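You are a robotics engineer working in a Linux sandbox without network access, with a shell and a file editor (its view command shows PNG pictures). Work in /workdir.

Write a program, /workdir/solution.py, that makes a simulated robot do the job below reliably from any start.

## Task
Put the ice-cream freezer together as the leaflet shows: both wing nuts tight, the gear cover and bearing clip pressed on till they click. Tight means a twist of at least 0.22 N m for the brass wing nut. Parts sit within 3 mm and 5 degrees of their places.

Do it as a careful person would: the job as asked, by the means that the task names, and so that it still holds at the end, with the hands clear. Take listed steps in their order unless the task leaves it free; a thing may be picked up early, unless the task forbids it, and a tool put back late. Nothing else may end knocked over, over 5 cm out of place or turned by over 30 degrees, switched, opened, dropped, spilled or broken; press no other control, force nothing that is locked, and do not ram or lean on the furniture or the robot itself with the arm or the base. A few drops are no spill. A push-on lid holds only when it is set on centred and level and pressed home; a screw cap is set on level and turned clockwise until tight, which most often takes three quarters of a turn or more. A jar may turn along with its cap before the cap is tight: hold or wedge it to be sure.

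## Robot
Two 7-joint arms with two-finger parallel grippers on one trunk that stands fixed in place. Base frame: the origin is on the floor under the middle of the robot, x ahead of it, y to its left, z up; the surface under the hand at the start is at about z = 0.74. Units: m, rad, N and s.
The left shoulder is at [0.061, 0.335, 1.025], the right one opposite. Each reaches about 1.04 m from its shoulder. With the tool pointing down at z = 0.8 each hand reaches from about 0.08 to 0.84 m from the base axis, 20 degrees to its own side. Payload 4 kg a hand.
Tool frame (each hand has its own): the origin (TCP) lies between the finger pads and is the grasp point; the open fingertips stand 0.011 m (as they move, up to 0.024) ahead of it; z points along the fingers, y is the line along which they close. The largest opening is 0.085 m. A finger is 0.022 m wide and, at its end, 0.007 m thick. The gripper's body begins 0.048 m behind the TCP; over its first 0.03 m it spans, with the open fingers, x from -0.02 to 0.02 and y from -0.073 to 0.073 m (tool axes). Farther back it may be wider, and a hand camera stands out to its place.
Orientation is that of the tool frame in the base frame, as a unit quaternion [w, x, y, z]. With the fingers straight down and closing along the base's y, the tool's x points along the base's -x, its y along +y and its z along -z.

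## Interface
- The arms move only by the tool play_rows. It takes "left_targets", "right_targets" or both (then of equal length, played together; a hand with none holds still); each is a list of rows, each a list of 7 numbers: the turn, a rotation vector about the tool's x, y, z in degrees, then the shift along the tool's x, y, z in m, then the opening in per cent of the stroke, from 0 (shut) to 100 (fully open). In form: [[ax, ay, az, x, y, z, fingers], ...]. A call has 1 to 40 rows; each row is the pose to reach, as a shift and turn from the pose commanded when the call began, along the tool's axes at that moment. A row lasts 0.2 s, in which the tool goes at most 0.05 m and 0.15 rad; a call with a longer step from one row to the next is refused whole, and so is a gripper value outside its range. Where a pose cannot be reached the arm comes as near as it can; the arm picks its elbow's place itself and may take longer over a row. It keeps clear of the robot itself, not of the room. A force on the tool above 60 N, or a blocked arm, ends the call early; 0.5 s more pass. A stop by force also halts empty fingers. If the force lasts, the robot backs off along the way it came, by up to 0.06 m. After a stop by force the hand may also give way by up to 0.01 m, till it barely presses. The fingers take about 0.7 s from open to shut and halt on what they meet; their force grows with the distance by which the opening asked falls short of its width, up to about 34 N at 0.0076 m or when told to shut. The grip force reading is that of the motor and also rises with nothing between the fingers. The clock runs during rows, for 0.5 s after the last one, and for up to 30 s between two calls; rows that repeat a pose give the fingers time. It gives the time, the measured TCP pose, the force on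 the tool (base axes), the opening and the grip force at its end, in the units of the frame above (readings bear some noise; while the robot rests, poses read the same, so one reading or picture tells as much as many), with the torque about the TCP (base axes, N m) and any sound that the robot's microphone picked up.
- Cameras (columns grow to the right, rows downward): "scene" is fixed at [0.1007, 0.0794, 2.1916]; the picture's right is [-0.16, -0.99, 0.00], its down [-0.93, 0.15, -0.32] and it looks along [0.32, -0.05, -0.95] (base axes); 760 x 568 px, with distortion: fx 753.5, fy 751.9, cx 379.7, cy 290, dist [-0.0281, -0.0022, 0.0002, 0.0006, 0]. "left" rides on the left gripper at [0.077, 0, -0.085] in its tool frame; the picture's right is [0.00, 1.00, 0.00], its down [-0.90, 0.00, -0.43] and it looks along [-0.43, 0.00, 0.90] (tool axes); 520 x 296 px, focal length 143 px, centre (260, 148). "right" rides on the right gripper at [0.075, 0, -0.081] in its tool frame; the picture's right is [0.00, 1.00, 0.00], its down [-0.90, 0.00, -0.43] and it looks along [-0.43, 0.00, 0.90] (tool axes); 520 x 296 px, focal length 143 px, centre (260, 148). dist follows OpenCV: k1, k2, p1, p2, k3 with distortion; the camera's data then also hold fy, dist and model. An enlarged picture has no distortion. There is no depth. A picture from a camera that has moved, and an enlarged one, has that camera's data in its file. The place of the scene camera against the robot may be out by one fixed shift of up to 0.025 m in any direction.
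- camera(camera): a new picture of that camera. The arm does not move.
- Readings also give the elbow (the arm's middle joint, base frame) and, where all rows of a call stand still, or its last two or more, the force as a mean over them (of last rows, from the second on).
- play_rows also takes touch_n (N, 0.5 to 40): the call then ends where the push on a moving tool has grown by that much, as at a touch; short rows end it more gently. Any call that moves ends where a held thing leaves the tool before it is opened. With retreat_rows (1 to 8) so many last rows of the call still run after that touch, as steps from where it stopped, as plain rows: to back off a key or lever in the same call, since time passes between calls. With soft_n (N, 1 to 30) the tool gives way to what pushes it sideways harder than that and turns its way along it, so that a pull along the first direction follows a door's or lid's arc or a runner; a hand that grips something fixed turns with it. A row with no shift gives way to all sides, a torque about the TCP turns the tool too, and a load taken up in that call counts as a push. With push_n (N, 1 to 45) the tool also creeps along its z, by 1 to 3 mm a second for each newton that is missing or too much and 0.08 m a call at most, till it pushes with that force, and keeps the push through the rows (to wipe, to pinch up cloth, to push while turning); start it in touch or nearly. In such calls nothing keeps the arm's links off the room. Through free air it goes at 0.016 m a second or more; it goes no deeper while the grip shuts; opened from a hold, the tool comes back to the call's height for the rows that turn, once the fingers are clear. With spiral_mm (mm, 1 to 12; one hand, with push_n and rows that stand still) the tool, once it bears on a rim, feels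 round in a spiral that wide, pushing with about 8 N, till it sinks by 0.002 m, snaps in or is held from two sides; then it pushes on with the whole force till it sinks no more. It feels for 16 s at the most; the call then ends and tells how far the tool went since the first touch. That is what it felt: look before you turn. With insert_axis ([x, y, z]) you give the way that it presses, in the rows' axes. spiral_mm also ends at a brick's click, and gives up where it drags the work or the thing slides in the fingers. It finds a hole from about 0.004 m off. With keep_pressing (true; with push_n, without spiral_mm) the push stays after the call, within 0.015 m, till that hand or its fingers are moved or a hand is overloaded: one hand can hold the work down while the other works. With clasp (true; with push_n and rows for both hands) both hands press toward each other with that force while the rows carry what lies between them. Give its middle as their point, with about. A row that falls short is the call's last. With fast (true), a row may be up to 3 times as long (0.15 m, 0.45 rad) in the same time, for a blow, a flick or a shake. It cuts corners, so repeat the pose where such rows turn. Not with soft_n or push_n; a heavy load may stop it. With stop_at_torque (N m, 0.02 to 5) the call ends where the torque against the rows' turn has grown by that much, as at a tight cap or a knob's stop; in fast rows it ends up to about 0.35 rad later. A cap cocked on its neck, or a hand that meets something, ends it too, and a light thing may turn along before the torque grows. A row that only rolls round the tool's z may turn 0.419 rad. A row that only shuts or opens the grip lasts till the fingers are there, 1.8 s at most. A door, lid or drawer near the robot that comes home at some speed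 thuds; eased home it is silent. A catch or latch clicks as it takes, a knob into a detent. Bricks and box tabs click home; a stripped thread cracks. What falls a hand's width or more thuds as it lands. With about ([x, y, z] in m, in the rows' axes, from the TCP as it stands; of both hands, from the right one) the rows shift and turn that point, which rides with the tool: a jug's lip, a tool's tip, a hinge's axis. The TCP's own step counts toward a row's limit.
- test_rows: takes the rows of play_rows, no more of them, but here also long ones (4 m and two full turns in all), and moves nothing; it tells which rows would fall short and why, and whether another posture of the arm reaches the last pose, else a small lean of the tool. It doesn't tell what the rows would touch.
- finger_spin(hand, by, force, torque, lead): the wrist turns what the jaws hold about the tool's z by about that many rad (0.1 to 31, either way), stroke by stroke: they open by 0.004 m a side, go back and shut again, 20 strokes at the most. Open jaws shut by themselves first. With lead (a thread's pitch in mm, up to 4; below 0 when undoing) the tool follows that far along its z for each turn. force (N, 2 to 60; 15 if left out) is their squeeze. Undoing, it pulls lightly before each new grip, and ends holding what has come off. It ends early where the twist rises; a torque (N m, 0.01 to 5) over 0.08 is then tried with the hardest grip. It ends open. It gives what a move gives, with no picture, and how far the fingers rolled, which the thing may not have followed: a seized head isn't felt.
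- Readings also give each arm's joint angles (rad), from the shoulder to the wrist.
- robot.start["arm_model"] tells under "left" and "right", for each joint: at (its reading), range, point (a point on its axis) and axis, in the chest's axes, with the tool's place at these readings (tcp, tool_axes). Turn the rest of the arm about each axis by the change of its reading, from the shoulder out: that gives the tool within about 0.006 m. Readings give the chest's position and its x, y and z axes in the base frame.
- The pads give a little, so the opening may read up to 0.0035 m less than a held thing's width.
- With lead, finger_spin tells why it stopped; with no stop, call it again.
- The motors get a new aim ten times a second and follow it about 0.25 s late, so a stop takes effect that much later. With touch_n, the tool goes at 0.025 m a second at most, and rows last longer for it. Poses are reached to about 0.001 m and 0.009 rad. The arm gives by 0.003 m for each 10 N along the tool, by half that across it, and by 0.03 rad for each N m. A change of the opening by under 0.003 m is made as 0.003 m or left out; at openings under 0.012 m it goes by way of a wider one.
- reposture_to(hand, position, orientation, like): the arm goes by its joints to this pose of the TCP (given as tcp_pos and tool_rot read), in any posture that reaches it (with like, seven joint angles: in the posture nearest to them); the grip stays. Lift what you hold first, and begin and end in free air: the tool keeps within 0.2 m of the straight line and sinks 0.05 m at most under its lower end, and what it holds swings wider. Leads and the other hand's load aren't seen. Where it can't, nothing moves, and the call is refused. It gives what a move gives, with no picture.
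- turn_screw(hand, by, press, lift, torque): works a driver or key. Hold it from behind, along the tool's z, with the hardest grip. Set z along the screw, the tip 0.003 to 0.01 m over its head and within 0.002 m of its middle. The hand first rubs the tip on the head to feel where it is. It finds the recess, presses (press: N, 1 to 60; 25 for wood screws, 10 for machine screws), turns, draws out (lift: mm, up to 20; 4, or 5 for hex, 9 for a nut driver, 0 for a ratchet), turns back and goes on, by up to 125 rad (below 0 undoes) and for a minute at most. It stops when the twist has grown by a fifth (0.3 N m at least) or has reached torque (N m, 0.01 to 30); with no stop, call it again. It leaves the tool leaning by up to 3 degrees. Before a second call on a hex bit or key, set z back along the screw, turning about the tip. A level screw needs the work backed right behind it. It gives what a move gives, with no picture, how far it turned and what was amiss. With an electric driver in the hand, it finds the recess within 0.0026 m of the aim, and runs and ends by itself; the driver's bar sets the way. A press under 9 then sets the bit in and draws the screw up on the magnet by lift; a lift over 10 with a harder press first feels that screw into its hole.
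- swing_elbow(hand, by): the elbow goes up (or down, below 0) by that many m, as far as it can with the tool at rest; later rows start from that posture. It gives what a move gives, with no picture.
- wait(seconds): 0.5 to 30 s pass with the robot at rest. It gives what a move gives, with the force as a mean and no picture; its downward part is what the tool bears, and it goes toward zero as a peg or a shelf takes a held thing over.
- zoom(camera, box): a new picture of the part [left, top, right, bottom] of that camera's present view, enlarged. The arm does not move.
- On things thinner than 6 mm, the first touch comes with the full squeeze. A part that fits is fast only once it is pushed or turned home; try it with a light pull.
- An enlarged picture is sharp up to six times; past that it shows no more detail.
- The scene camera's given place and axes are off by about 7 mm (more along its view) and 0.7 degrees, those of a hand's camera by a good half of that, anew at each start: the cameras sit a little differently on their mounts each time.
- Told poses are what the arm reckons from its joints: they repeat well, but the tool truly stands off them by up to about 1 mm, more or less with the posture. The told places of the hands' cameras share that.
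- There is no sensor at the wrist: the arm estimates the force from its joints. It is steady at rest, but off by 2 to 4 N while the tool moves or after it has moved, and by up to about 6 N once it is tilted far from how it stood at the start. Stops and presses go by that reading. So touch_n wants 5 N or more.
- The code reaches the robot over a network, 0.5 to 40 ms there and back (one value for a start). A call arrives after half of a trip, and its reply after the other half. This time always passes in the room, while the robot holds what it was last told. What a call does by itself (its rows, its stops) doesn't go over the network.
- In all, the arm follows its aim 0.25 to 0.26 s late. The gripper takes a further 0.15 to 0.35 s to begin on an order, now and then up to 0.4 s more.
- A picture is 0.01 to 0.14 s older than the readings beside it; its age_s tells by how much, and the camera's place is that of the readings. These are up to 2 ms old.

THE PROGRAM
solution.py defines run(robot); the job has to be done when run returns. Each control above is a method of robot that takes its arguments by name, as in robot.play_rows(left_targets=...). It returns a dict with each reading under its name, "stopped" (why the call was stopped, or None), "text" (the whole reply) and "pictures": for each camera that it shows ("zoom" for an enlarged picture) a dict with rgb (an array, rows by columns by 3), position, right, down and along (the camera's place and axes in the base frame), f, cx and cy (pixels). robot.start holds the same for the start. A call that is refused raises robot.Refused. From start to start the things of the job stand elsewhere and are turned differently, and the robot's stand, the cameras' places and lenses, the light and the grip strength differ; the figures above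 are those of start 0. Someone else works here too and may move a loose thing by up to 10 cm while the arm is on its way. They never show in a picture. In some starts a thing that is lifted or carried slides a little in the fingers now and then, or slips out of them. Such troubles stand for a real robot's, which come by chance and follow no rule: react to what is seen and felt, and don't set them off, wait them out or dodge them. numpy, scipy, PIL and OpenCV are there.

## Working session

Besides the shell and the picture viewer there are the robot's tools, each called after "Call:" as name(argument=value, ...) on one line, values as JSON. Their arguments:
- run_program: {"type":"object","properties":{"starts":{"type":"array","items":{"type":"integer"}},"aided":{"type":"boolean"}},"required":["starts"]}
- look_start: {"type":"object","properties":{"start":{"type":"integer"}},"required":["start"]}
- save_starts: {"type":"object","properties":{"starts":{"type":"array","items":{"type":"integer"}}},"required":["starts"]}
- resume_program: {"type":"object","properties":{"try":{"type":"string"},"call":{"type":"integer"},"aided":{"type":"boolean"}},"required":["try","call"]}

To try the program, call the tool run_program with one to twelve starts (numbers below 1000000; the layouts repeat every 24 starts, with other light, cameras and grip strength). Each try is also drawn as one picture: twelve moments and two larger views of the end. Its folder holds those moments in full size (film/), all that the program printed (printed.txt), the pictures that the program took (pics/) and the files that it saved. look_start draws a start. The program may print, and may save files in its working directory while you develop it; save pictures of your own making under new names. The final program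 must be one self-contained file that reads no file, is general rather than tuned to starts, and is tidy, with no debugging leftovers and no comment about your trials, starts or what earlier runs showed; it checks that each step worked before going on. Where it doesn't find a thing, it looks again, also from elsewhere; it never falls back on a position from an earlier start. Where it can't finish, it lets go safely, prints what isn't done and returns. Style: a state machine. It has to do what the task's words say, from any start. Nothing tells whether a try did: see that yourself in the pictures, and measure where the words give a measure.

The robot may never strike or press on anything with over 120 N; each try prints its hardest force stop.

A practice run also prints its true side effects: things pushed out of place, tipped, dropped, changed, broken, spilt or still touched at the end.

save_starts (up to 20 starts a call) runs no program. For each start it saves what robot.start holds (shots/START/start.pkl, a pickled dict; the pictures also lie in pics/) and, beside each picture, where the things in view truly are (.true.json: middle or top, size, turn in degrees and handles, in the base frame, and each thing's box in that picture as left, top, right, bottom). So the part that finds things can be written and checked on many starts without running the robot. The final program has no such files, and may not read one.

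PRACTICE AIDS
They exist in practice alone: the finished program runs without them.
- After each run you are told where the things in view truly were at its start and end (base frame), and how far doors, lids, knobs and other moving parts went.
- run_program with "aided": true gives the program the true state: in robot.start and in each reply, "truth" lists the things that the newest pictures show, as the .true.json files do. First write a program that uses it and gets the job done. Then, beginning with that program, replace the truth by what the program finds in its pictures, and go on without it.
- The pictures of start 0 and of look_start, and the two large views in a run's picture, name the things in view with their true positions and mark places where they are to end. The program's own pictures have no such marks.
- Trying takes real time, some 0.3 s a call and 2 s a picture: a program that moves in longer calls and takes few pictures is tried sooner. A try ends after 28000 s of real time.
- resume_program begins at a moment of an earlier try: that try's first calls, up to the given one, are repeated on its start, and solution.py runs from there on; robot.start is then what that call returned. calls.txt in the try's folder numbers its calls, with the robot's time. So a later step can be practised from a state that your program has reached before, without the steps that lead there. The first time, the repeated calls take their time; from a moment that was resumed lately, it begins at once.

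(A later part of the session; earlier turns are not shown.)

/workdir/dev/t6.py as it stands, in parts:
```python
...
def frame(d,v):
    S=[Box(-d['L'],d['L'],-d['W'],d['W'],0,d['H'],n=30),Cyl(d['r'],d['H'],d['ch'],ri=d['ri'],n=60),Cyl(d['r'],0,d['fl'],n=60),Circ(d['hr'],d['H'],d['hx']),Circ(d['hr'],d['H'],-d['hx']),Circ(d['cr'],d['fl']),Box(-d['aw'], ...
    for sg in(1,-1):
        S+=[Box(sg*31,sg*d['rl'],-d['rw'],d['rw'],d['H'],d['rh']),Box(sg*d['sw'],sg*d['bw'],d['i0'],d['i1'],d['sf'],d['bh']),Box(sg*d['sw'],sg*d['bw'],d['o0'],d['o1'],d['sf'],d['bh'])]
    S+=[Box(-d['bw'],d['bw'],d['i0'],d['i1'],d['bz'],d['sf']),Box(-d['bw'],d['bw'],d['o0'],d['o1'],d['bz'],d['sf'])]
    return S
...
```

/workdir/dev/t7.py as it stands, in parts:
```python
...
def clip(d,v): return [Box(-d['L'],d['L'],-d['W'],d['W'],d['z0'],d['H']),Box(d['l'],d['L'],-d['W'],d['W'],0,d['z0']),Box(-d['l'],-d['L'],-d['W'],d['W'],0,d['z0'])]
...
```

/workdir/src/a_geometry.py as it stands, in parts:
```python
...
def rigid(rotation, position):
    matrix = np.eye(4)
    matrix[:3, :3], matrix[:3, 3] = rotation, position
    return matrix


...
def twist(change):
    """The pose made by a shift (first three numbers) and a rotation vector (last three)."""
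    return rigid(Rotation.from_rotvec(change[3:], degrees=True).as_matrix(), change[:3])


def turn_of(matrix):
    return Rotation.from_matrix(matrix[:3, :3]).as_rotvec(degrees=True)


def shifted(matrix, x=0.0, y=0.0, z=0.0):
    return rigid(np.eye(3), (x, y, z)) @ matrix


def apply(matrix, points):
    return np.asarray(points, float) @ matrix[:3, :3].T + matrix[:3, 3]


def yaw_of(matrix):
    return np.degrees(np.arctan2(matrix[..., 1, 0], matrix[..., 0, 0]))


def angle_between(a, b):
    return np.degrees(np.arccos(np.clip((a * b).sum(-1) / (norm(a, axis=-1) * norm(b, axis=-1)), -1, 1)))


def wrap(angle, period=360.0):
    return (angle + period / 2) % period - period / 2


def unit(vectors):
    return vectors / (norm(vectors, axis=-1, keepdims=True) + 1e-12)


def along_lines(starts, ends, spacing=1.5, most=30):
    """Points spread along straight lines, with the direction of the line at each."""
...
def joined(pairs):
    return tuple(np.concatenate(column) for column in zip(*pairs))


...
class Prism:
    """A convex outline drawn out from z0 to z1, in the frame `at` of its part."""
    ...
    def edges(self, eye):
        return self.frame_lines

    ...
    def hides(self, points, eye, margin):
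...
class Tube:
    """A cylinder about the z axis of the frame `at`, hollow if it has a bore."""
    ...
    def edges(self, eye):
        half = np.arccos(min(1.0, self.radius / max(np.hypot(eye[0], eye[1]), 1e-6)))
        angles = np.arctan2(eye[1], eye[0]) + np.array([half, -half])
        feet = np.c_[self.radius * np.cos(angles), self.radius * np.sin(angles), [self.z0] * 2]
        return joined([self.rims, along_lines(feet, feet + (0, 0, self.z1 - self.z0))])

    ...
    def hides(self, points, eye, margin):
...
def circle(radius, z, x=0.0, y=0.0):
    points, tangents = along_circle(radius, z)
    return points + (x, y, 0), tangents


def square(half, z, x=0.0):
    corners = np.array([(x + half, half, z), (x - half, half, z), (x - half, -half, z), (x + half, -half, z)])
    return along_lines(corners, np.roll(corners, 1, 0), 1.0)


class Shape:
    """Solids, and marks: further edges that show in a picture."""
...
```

```bash
cd /workdir && cat > src/b_parts.py <<'E'


# ------------------------------------------------------------------------------------------------------------- parts

STUD = 99.1             # the studs' distance from the tub's axis
BEARING = 97.0          # the outer bearing's distance from the frame's axis
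HALF_TURN = pose(yaw=180)
ALONG_X = pose(pitch=90)
UPRIGHT_XZ = pose(roll=90)


def both_sides(make):
    return [item for at in (np.eye(4), HALF_TURN) for item in make(at)]


def tub_shape():
    ear = np.array([(90, 16.7, 126), (115.6, 16.7, 126), (115.6, -16.7, 126), (90, -16.7, 126)])
    solids = [Tube(87.8, 0, 126, "wood", 78.1, drawn=False), Tube(80, 0, 12, "wood", drawn=False)]
    solids += both_sides(lambda at: [box(87, 115.6, -16.7, 16.7, 100, 126, "steel", at=at, drawn=False),
                                     Tube(3.9, 126, 175, "steel", at=at @ pose(STUD))])
    marks = [circle(87.8, 126), circle(78.1, 126), circle(53, 23)]
    return Shape(solids, marks + both_sides(lambda at: [along_lines(apply(at, ear[:3]), apply(at, ear[1:]))]))


def dasher_shape():
    solids = [box(-41, 41, -5, 5, 0, 4.5, "steel"), box(-5, 5, -41, 41, 0, 4.5, "steel"), Tube(6, 4.5, 134, "steel"),
              box(-4, 4, -4, 4, 134, 158.3, "steel"), box(-27, 27, -5.6, 5.6, 85.5, 91.5, "steel")]
    solids += both_sides(lambda at: [box(18, 24, -3, 3, 91.5, 106.8, "steel", at=at)] + [
        box(-1.2, 1.2, 0, 35, -7.5, 7.5, "steel", at=at @ pose(z=z, pitch=25)) for z in (28, 60)])
    return Shape(solids, [square(2.5, 160), square(1.8, 108, 21), square(1.8, 108, -21)])


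def frame_shape():
    solids = [box(-114, 114, -14.8, 14.8, 0, 8.3, "blue"), Tube(33, 0, 40, "blue", 30), Tube(33, 0, 8, "blue", drawn=False),
              box(-8, 8, 31, 88, 0, 8.4, "blue")]
    solids += both_sides(lambda at: [box(31, 71.6, -5.8, 5.8, 8.3, 18, "blue", at=at)])
    for y0, y1 in ((38, 48), (88, 106)):
        solids += [box(-11.8, 11.8, y0, y1, 0, 23.6, "blue"), box(5.3, 11.8, y0, y1, 23.6, 36, "blue"),
                   box(-11.8, -5.3, y0, y1, 23.6, 36, "blue")]
    return Shape(solids, [circle(4.55, 8.3, STUD), circle(4.55, 8.3, -STUD), circle(7, 8)])


def nut_shape():
    wing = [(10.2, 0.9), (21, 12.8), (20.4, 21.4), (14.5, 21.4), (6, 11.3)]
    wings = both_sides(lambda at: [Prism(wing, -1.75, 1.75, "brass", at @ UPRIGHT_XZ)])
    return Shape([Tube(10, 0, 10.2, "brass")] + wings, [circle(8, 12.1), circle(4.4, 12.1)])


def crank_shape():
    return Shape([Tube(8, -17.2, 17.2, "steel", at=ALONG_X), Tube(5, -38, 51.4, "steel", at=ALONG_X),
                  Tube(10, -46, -38, "brass", at=ALONG_X), box(51.4, 56.4, -61, 7, -6.3, 6.3, "steel"),
                  Tube(10.5, 58, 108, "red", at=pose(y=-54.2) @ ALONG_X)])


@dataclass
class Grip:
    """A way to hold a part: the fingertips' middle and the hand's headings, in the part's frame."""
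    tips: tuple
    headings: tuple
    width: float
    play: float = 16.0          # how much wider the fingers stand before they close
    lean: float = 30.0
    cost: float = 0.0


@dataclass
class Kind:
    name: str
    shape: Shape
    count: int = 1
    symmetry: int = 1           # how often the part looks the same in a full turn; 0 if it is round
    grips: list = field(default_factory=list)
    rest: np.ndarray = field(default_factory=lambda: np.eye(4))     # how it lies on the table at the start


ALL_ROUND = tuple(range(0, 360, 15))
ACROSS_Y, ACROSS_X = (0, 180), (90, 270)


def wall_grips(radius, z, width, play):
    return [Grip(tuple(apply(pose(yaw=a), (radius, 0, z))), (a + 90, a - 90), width, play) for a in ALL_ROUND]


TUB = Kind("tub", tub_shape(), symmetry=2, grips=wall_grips(83, 92, 11, 20))
CAN = Kind("cream cylinder", Shape([Tube(46, 0, 125, "steel", 43), Tube(46, 0, 3, "steel", drawn=False)]), symmetry=0,
           grips=wall_grips(44, 99, 3, 18))
DASHER = Kind("dasher", dasher_shape(), symmetry=2, grips=[Grip((0, 0, 112), ALL_ROUND, 12)])
STAND = Kind("drying stand", Shape([box(-50, 50, -35, 35, 0, 10, "wood"), box(-8, 8, -8, 8, 10, 86, "wood"),
                                    box(-36, 36, -5.6, 5.6, 86, 92, "wood")]), symmetry=2)
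SCRAPER = Kind("scraper", Shape([Tube(7.5, -18, 0, "white"), box(7, 19.4, -2.9, 2.9, -91.5, 0, "white")],
                                [square(3.3, 0)]), count=2, grips=[Grip((1, 0, -13), ACROSS_Y, 14, 9, lean=15)])
LID = Kind("lid", Shape([Tube(48, 5, 9, "steel"), Tube(13.9, 9, 19, "steel", 6.7), Tube(42, 0, 5, "steel", drawn=False)]),
           symmetry=0, grips=[Grip((0, 0, 10.5), ALL_ROUND, 26, lean=20)])
SPACER = Kind("spacer", Shape([Tube(16, 0, 26, "black", 5.8)]), count=2, symmetry=0,
              grips=[Grip((0, 0, 6), ALL_ROUND, 30)])
FRAME = Kind("gear frame", frame_shape(),
             grips=[Grip((0, 0, 20), tuple(a + b for a in ACROSS_X for b in range(-45, 46, 15)), 64)])
NUT = Kind("wing nut", nut_shape(), count=2, symmetry=2, grips=[Grip((0, 0, 5), ACROSS_X, 42, 14)])
GEAR = Kind("crown gear", Shape([Tube(26, 0, 5.7, "brass"), Tube(8.9, 5.7, 22, "brass")], [square(4.6, 22)]), symmetry=4,
            grips=[Grip((0, 0, 10.5), ALL_ROUND, 17, 9, lean=20)])
CRANK = Kind("crank", crank_shape(), grips=[Grip((0, 0, -6), ACROSS_Y, 16)], rest=pose(z=9.8, pitch=2, roll=-5.8))
COVER = Kind("gear cover", Shape([Tube(37, 0, 10, "blue"), Tube(33.5, 10, 13, "blue"), Tube(9, 13, 27, "brass")]),
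             symmetry=0, grips=[Grip((0, 0, 15), ALL_ROUND, 17)])
CLIP = Kind("bearing clip", Shape([box(-15.8, 15.8, -8.85, 8.85, 12.6, 19.7, "black")] + both_sides(
    lambda at: [box(12.5, 15.8, -8.85, 8.85, 0, 12.6, "black", at=at)])), symmetry=2,
            grips=[Grip((0, 0, 6), ACROSS_X, 32, 14)])

ON_STAND = [at @ pose(31, z=110.4, pitch=4) for at in (np.eye(4), HALF_TURN)]


@dataclass
class Step:
    """One step of the leaflet. Places and spots are in the frame of the part that takes the new one."""
    kind: Kind
    base: Kind
    places: list                # each place is a list of poses that are all right
    entry: float                # the height above its place at which the part begins to fit tightly
    spots: tuple = ()           # where to look at the base; if empty, at the entry of the place
    window: float = 60.0
    press: float = 0.0


def turned(place, yaws):
    return [place @ pose(yaw=a) for a in yaws]


def on_studs(z, yaws):
    return [turned(pose(x, z=z), yaws) for x in (STUD, -STUD)]


STEPS = [
    Step(CAN, TUB, [turned(pose(z=12), ALL_ROUND)], 12, [(0, 0, 23)], 190),
    Step(DASHER, CAN, [turned(pose(z=3), ACROSS_Y)], 123, [(0, 0, 125)], 120),
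    Step(SCRAPER, DASHER, [[at @ pose(21, z=109.5)] for at in (np.eye(4), HALF_TURN)], 17, [(0, 0, 108)], 80),
    Step(LID, CAN, [turned(pose(z=120), ALL_ROUND)], 44, [(0, 0, 125)], 120),
    Step(SPACER, TUB, on_studs(126, ALL_ROUND), 50),
    Step(FRAME, TUB, [[pose(z=151)]], 25, [(STUD, 0, 175), (-STUD, 0, 175)]),
    Step(NUT, TUB, on_studs(175, ALL_ROUND), 1),
    Step(GEAR, DASHER, [turned(pose(z=144), range(0, 360, 90))], 16, [(0, 0, 160)], 45),
    Step(CRANK, FRAME, [[pose(0, 67, 29, yaw=90, roll=a) for a in (0,)]], 12, [(0, 60, 36)], 130),
    Step(COVER, FRAME, [turned(pose(z=34), ALL_ROUND)], 7, [(0, 0, 40)], 100, press=25),
    Step(CLIP, FRAME, [turned(pose(0, BEARING, 23.4), ACROSS_Y)], 13, [(0, BEARING, 36)], 60, press=25),
]


class Thing:
    """A part in the room. It rides on its anchor, which is another thing, an arm or nothing."""

    def __init__(self, kind, where, anchor=None):
        self.kind, self.shape, self.anchor, self.local = kind, kind.shape, anchor, None
        self.fitted = False
        self.pose = where

    @property
    def pose(self):
        return self.local if self.anchor is None else self.anchor.pose @ self.local

    @pose.setter
    def pose(self, where):
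        self.local = where if self.anchor is None else inv(self.anchor.pose) @ where

    def ride_on(self, anchor):
        where = self.pose
        self.anchor = anchor
        self.pose = where

    @property
    def middle(self):
        return apply(self.pose, self.shape.middle)

    @property
    def points(self):
        return apply(self.pose, self.shape.points)


# -------------------------------------------------------------------------------------------------------------- hand

STROKE = 85.0
DOWN = pose(roll=180)           # the tool points down, with its camera on the +x side
CAMERA = np.array([77.0, 0.0, -85.0])


def advance(width):
    """How far the fingers have moved ahead on closing to this width."""
    return np.sqrt(57.15 ** 2 - (width / 2 - 6.28) ** 2) - 44.2


@lru_cache(maxsize=None)
def hand_shape(width, closing_to=None, with_camera=False):
    half, tip = width / 2, 11 + advance(width)
    link = [(half + 1, tip - 38), (half + 13, tip - 38), (half + 30, tip - 58), (max(half + 24, 44), -85), (8, -85)]
    end = tip if closing_to is None else 11 + advance(closing_to)
    solids = both_sides(lambda at: [box(-11.3, 11.3, half, half + 7, tip - 38, end, at=at),
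                                    Prism(link, -19.5, 19.5, at=at @ pose(yaw=90, roll=90))])
    solids += [box(-28, 28, -40, 40, -85, -64)]
    if with_camera:
        solids += [Tube(48, -330, -85), box(30, 100, -25, 25, -115, -68), box(0, 85, -50, 50, -200, -140)]
    return Shape(solids)


def finger_edges(width):
    """The edges of the finger pads as the hand's own camera sees them, in the tool frame."""
    half, ahead, starts, ends = width / 2, advance(width), [], []
    for side in (1, -1):
        corners = [(12.6, side * (half + y), ahead + z) for y, z in ((0.74, -29.2), (0.74, 4.1), (5.8, 4.1), (5.8, -29.2))]
        starts += corners + [(-10.5, side * half, ahead - 24), (-7, side * half, ahead + 9.2)]
        ends += corners[1:] + corners[:1] + [(-10.5, side * half, ahead + 6), (7, side * half, ahead + 9.2)]
    return along_lines(starts, ends, 1.0)
E
cat > src/c_vision.py <<'E'


# ------------------------------------------------------------------------------------------------------------ vision

FLAT = (4, 4, 0, 0, 0, 6)       # how far a fit may go in x, y, z and about them: a part that stands on something
COARSE, FINE = (4, 3, 2, 1.4, 1, 0.7, 0.5, 0.35), (1.5, 1, 0.7, 0.5, 0.35, 0.25)


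class View:
    """A picture from a hand camera, with the pose and the opening of the hand at that moment."""

    def __init__(self, picture, arm, tool):
        self.rgb, self.focal = picture["rgb"], picture["f"]
        self.centre = np.array([picture["cx"], picture["cy"]]) - 0.5
        self.arm, self.tool, self.width = arm, tool, arm.width

    @cached_property
    def soft(self):
        return cv2.GaussianBlur(16 * np.sqrt(self.rgb.astype(np.float32) + 4), (0, 0), 0.7)

    @property
    def camera(self):
        return self.tool @ self.arm.mount

    def pixels(self, in_camera):
        return in_camera[..., :2] / np.maximum(in_camera[..., 2:], 1.0) * self.focal + self.centre

    def project(self, points):
        return self.pixels(apply(inv(self.camera), points))

    def shows(self, points, others=()):
        """Which of the points lie in the picture and are hidden neither by the hand nor by the other things."""
        pixels, eye = self.project(points), self.camera[:3, 3]
        seen = (pixels > 3).all(1) & (pixels < np.array(self.rgb.shape[1::-1]) - 4).all(1)
        if not seen.any():
            return seen
        middle = points[seen].mean(0)
        reach, ray = norm(points[seen] - middle, axis=1).max(), unit(eye - middle)
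        screens = [(hand_shape(round(self.width)), self.tool, 1.0)]
        screens += [(thing.shape, thing.pose, -0.15) for thing in others
                    if norm(np.cross(thing.middle - middle, ray)) < reach + thing.shape.size]
        for shape, where, margin in screens:
            into = inv(where)
            seen[seen] = ~shape.hides(apply(into, points[seen]), apply(into, eye), margin)
        return seen

    def steps_across(self, pixels, normals, length):
        """The changes of colour met on short lines through the pixels: how far along, and how marked they are."""
        offsets = np.arange(-length, length + 0.01, 0.5)
        profile = 0
        for aside in (-1.5, 0, 1.5):
            grid = (pixels + aside * normals[:, ::-1] * (-1, 1))[:, None] + normals[:, None] * offsets[:, None]
            profile = profile + cv2.remap(self.soft, grid.astype(np.float32), None, cv2.INTER_CUBIC,
                                          borderMode=cv2.BORDER_REPLICATE) / 3
        slope = norm(profile[:, 2:] - profile[:, :-2], axis=2)
        before, here, after = slope[:, :-2], slope[:, 1:-1], slope[:, 2:]
        where = offsets[2:-2] + 0.25 * (before - after) / np.minimum(before - 2 * here + after, -1e-6)
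        weight = np.where((here > before) & (here >= after) & (here > 3), (here / (here + 15)) ** 2, 0)
        best = np.argsort(-weight, axis=1)[:, :6]
        return np.take_along_axis(where, best, 1), np.take_along_axis(weight, best, 1)


def edge_terms(view, where, points, tangents, blur):
    """Compares model edges with a picture, in units of the blur (mm) that is allowed for.

    Gives the steps of colour near each point, their weights, and how the point moves across its edge when the model
    (first six columns) or the camera (last six) is shifted and turned.
    """
    into = inv(view.camera) @ where
    seen = apply(into, points)
    pixels = view.pixels(seen)
    normals = unit(view.pixels(seen + 0.1 * tangents @ into[:3, :3].T) - pixels)[:, ::-1] * (-1, 1)
    scale = max(0.6, blur * view.focal / np.median(seen[:, 2]))
    offsets, weights = view.steps_across(pixels, normals, max(3.0, 3 * scale))
    pull = np.c_[normals, -(normals * seen[:, :2]).sum(1) / seen[:, 2]] * view.focal / seen[:, 2:]
    local = pull @ into[:3, :3]
    motion = np.c_[local, np.radians(np.cross(points, local)), -pull, -np.radians(np.cross(seen, pull))]
    return offsets / scale, weights, motion / scale


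def thing_terms(thing, views, others, blur):
    terms = []
    for view in views:
        points, tangents = thing.shape.edges(apply(inv(thing.pose), view.camera[:3, 3]))
        seen = view.shows(apply(thing.pose, points), [other for other in others if other is not thing])
        if seen.any():
            terms.append(edge_terms(view, thing.pose, points[seen], tangents[seen], blur))
    return terms


def solve(terms, freedom, gone):
    """The change that best lays the model edges on the steps of colour, and the share of the edges that find one."""
    offsets, weights, motion = joined(terms)
    free = np.flatnonzero(freedom)
    motion, stiffness = motion[:, free], 1 / np.asarray(freedom, float)[free] ** 2
    change = np.zeros(len(freedom))
    for _ in range(8):
        claim = weights * np.exp(-0.5 * (offsets - (motion @ change[free])[:, None]) ** 2)
        total = claim.sum(1)
        aim, trust = (claim * offsets).sum(1) / (total + 1e-12), total / (total + 0.1)
        change[free] = np.linalg.solve((motion.T * trust) @ motion + np.diag(stiffness),
                                       motion.T @ (trust * aim) - stiffness * gone[free])
    return change, trust.mean()


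def fit(thing, views, others, freedom=FLAT, blurs=FINE):
    """Moves a thing to where the pictures show it. Gives the share of its edges that were found."""
    freedom = np.array(freedom, float)
    if thing.kind.symmetry == 0:
        freedom[5] = 0
    gone, share = np.zeros(6), 0.0
    for blur in blurs:
        terms = thing_terms(thing, views, others, blur)
        if sum(len(term[0]) for term in terms) < 15:
            return 0.0
        change, share = solve(terms, freedom, gone)
        level = thing.pose @ inv(thing.kind.rest)
        thing.pose = thing.pose @ twist(change) if freedom[3:5].any() else shifted(
            level @ pose(yaw=change[5]) @ thing.kind.rest, *(level[:3, :3] @ (thing.kind.rest[:3, :3] @ change[:3] * (1, 1, 0))))
        gone += change
    return share


def fit_mount(arm, finger_views, blurs, thing=None, views=()):
    """Finds how a camera sits on its hand, from the fingers and from a thing seen with the wrist turned."""
    freedom, gone, share = np.r_[np.multiply(FLAT, thing is not None), 8, 8, 8, 0.7, 0.7, 0.7], np.zeros(12), 0.0
    for blur in blurs:
        terms = thing_terms(thing, views, (), blur)
        for view in finger_views:
            points, tangents = finger_edges(view.width)
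            pixels = view.project(apply(view.tool, points))
            seen = (pixels > 3).all(1) & (pixels < np.array(view.rgb.shape[1::-1]) - 4).all(1)
            offsets, weights, motion = edge_terms(view, view.tool, points[seen], tangents[seen], blur)
            terms.append((offsets, weights, motion * np.repeat((0, 1), 6)))
        change, share = solve(terms, freedom, gone)
        arm.mount = arm.mount @ twist(change[6:])
        if thing is not None:
            thing.pose = thing.pose @ twist(change[:6])
        gone += change
    return share
E
cat > src/d_arm.py <<'E'


# -------------------------------------------------------------------------------------------------------------- arms

UPPER_ARM, FOREARM, WRIST_TO_TCP = 420.8, 314.3, 309.5
REACH = 722.0                   # from the shoulder to the wrist, with a little in hand
WRIST_TURN, WRIST_BEND = 150.0, 112.0
ROW_SHIFT, ROW_TURN, MOST_ROWS = 45.0, 7.5, 40
PICTURE = np.array([520, 296])


def picture_axes(picture):
    return Rotation.from_matrix(np.c_[picture["right"], picture["down"], picture["along"]]).as_matrix()


class Arm:
    def __init__(self, robot, side):
        self.robot, self.side = robot, side
        self.sign = 1 if side == "left" else -1
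        self.shoulder = np.array([60.0, 335.0 * self.sign, 1025.0])
        self.read(robot.start)
        self.opening = self.width
        self.told_mount = self.pose[:3, :3].T @ picture_axes(robot.start["pictures"][side])
        self.mount = rigid(self.told_mount, CAMERA)
        self.load = None

    def read(self, reply):
        w, x, y, z = reply[self.side + "_tool_rot"]
        self.pose = rigid(Rotation.from_quat([x, y, z, w]).as_matrix(), 1000 * np.array(reply[self.side + "_tcp_pos"]))
        self.width = 1000 * reply[self.side + "_grip_width"]
        self.force = np.array(reply[self.side + "_ft_force"])
        self.torque = np.array(reply[self.side + "_ft_torque"])
        self.stopped, self.text = reply["stopped"], reply["text"]

    # reach

    def to_wrist(self, poses):
        return poses[..., :3, 3] - WRIST_TO_TCP * poses[..., :3, 2] - self.shoulder

    def bearing(self, poses):
        wrist = self.to_wrist(poses)
        return np.degrees(np.arctan2(wrist[..., 1], wrist[..., 0]))

    def stretch(self, poses):
        return norm(self.to_wrist(poses), axis=-1)

    def strain(self, poses):
        """How awkward the poses are for this arm; infinite where it cannot take them."""
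        wrist, length = self.to_wrist(poses), self.stretch(poses)
        cosine = (FOREARM ** 2 + length ** 2 - UPPER_ARM ** 2) / (2 * FOREARM * length)
        rise = np.arcsin(wrist[..., 2] / length) - np.arccos(np.clip(cosine, -1, 1))
        bearing = self.bearing(poses)
        forearm = np.stack([np.cos(rise) * np.cos(np.radians(bearing)), np.cos(rise) * np.sin(np.radians(bearing)),
                            np.sin(rise)], axis=-1)
        bend, turn = angle_between(forearm, poses[..., :3, 2]), np.abs(wrap(yaw_of(poses) - bearing))
        possible = (length <= REACH) & (length > 340) & (bend < WRIST_BEND) & (bend > 25) & (turn < WRIST_TURN)
        return np.where(possible, (np.maximum(length - 690, 0) / 20) ** 2 + (turn / 120) ** 4, np.inf)

    def within_reach(self, target):
        """The pose, leaned toward the shoulder as far as it takes to reach it."""
        axis = unit(np.cross(target[:3, 3] - self.shoulder, (0, 0, 1)))
        for lean in np.arange(0, 50, 0.5):
            leaned = rigid(Rotation.from_rotvec(lean * axis, degrees=True).as_matrix() @ target[:3, :3], target[:3, 3])
            if self.stretch(leaned) <= REACH + 3:
                break
        return leaned

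    # motion

    def coordinates(self, target):
        """Position, heading, pitch and roll, with the heading counted so that the wrist never passes its stop."""
        heading, pitch, roll = Rotation.from_matrix((target @ DOWN)[:3, :3]).as_euler("ZYX", degrees=True)
        bearing = self.bearing(target)
        return np.r_[target[:3, 3], bearing + wrap(heading - bearing), pitch, roll]

    def line(self, start, goal, step):
        """Poses on a straight line that starts and ends gently."""
        a, b = self.coordinates(start), self.coordinates(goal)
        count = int(1.5 * max(norm((b - a)[:3]) / step, norm((b - a)[3:]) / ROW_TURN)) + 1
        shares = np.arange(1, count + 1) / count
        return [self.within_reach(pose(*(a + (b - a) * s * s * (3 - 2 * s))) @ DOWN) for s in shares]

    def play(self, poses, **options):
        """Plays the poses as rows, with further rows wherever a step would be too long."""
        path, last = [], self.pose
        for target in poses:
            step = inv(last) @ target
            change = np.r_[step[:3, 3], turn_of(step)]
            count = int(max(norm(change[:3]) / (ROW_SHIFT + 3), norm(change[3:]) / (ROW_TURN + 0.7))) + 1
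            path += [last @ twist(change * (i + 1) / count) for i in range(count)]
            last = target
        while path:
            now, path, rows = path[:MOST_ROWS], path[MOST_ROWS:], []
            for target in now:
                step = inv(self.pose) @ target
                rows.append([*map(float, turn_of(step)), *map(float, step[:3, 3] / 1000), 100 * self.opening / STROKE])
            self.read(self.robot.play_rows(**{self.side + "_targets": rows}, **options))
            if self.stopped:
                return

    def move(self, *goals, step=ROW_SHIFT, opening=None, **options):
        if opening is not None:
            self.opening = float(np.clip(opening, 0, STROKE))
        path = []
        for start, goal in zip((self.pose,) + goals, goals):
            path += self.line(start, goal, step)
        self.play(path + path[-1:], **options)

    def glide(self, goal, step, **options):
        """Goes straight and at an even, low speed."""
        change = inv(self.pose) @ goal
        change = np.r_[change[:3, 3], turn_of(change)]
        count = int(max(norm(change[:3]), norm(change[3:])) / step) + 1
        self.play([self.pose @ twist(change * (i + 1) / count) for i in range(count)], **options)

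    def set_fingers(self, opening):
        self.opening = float(np.clip(opening, 0, STROKE))
        self.play([self.pose] * 2)

    # camera

    def look(self, point=None, size=None):
        """A picture; if a point is given, enlarged so that it spans `size` there."""
        if point is None:
            return self.view_of(self.robot.camera(camera=self.side)["pictures"][self.side])
        x, y, depth = apply(inv(self.pose @ self.mount), point)
        depth = max(depth, 30.0)
        half = PICTURE / PICTURE[1] * np.clip(143 * size / 2 / depth, 25, PICTURE[1] / 2)
        middle = np.clip(PICTURE / 2 + 143 * np.array([x, y]) / depth, half, PICTURE - half)
        corners = [int(round(value)) for value in (*(middle - half), *(middle + half))]
        return self.view_of(self.robot.zoom(camera=self.side, box=corners)["pictures"]["zoom"])

    def view_of(self, picture):
        return View(picture, self, rigid(picture_axes(picture) @ self.told_mount.T, self.pose[:3, 3]))

    def over(self, point, turned_like, z):
        """The pose at height z, turned like the given one, that has the camera straight above the point."""
        target = rigid(turned_like[:3, :3], (*point[:2], z))
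        for _ in range(3):
            camera = (self.within_reach(target) @ self.mount)[:3, 3]
            target = shifted(target, *(point[:2] - camera[:2]))
        return target
E
```

```text
(no output)
```

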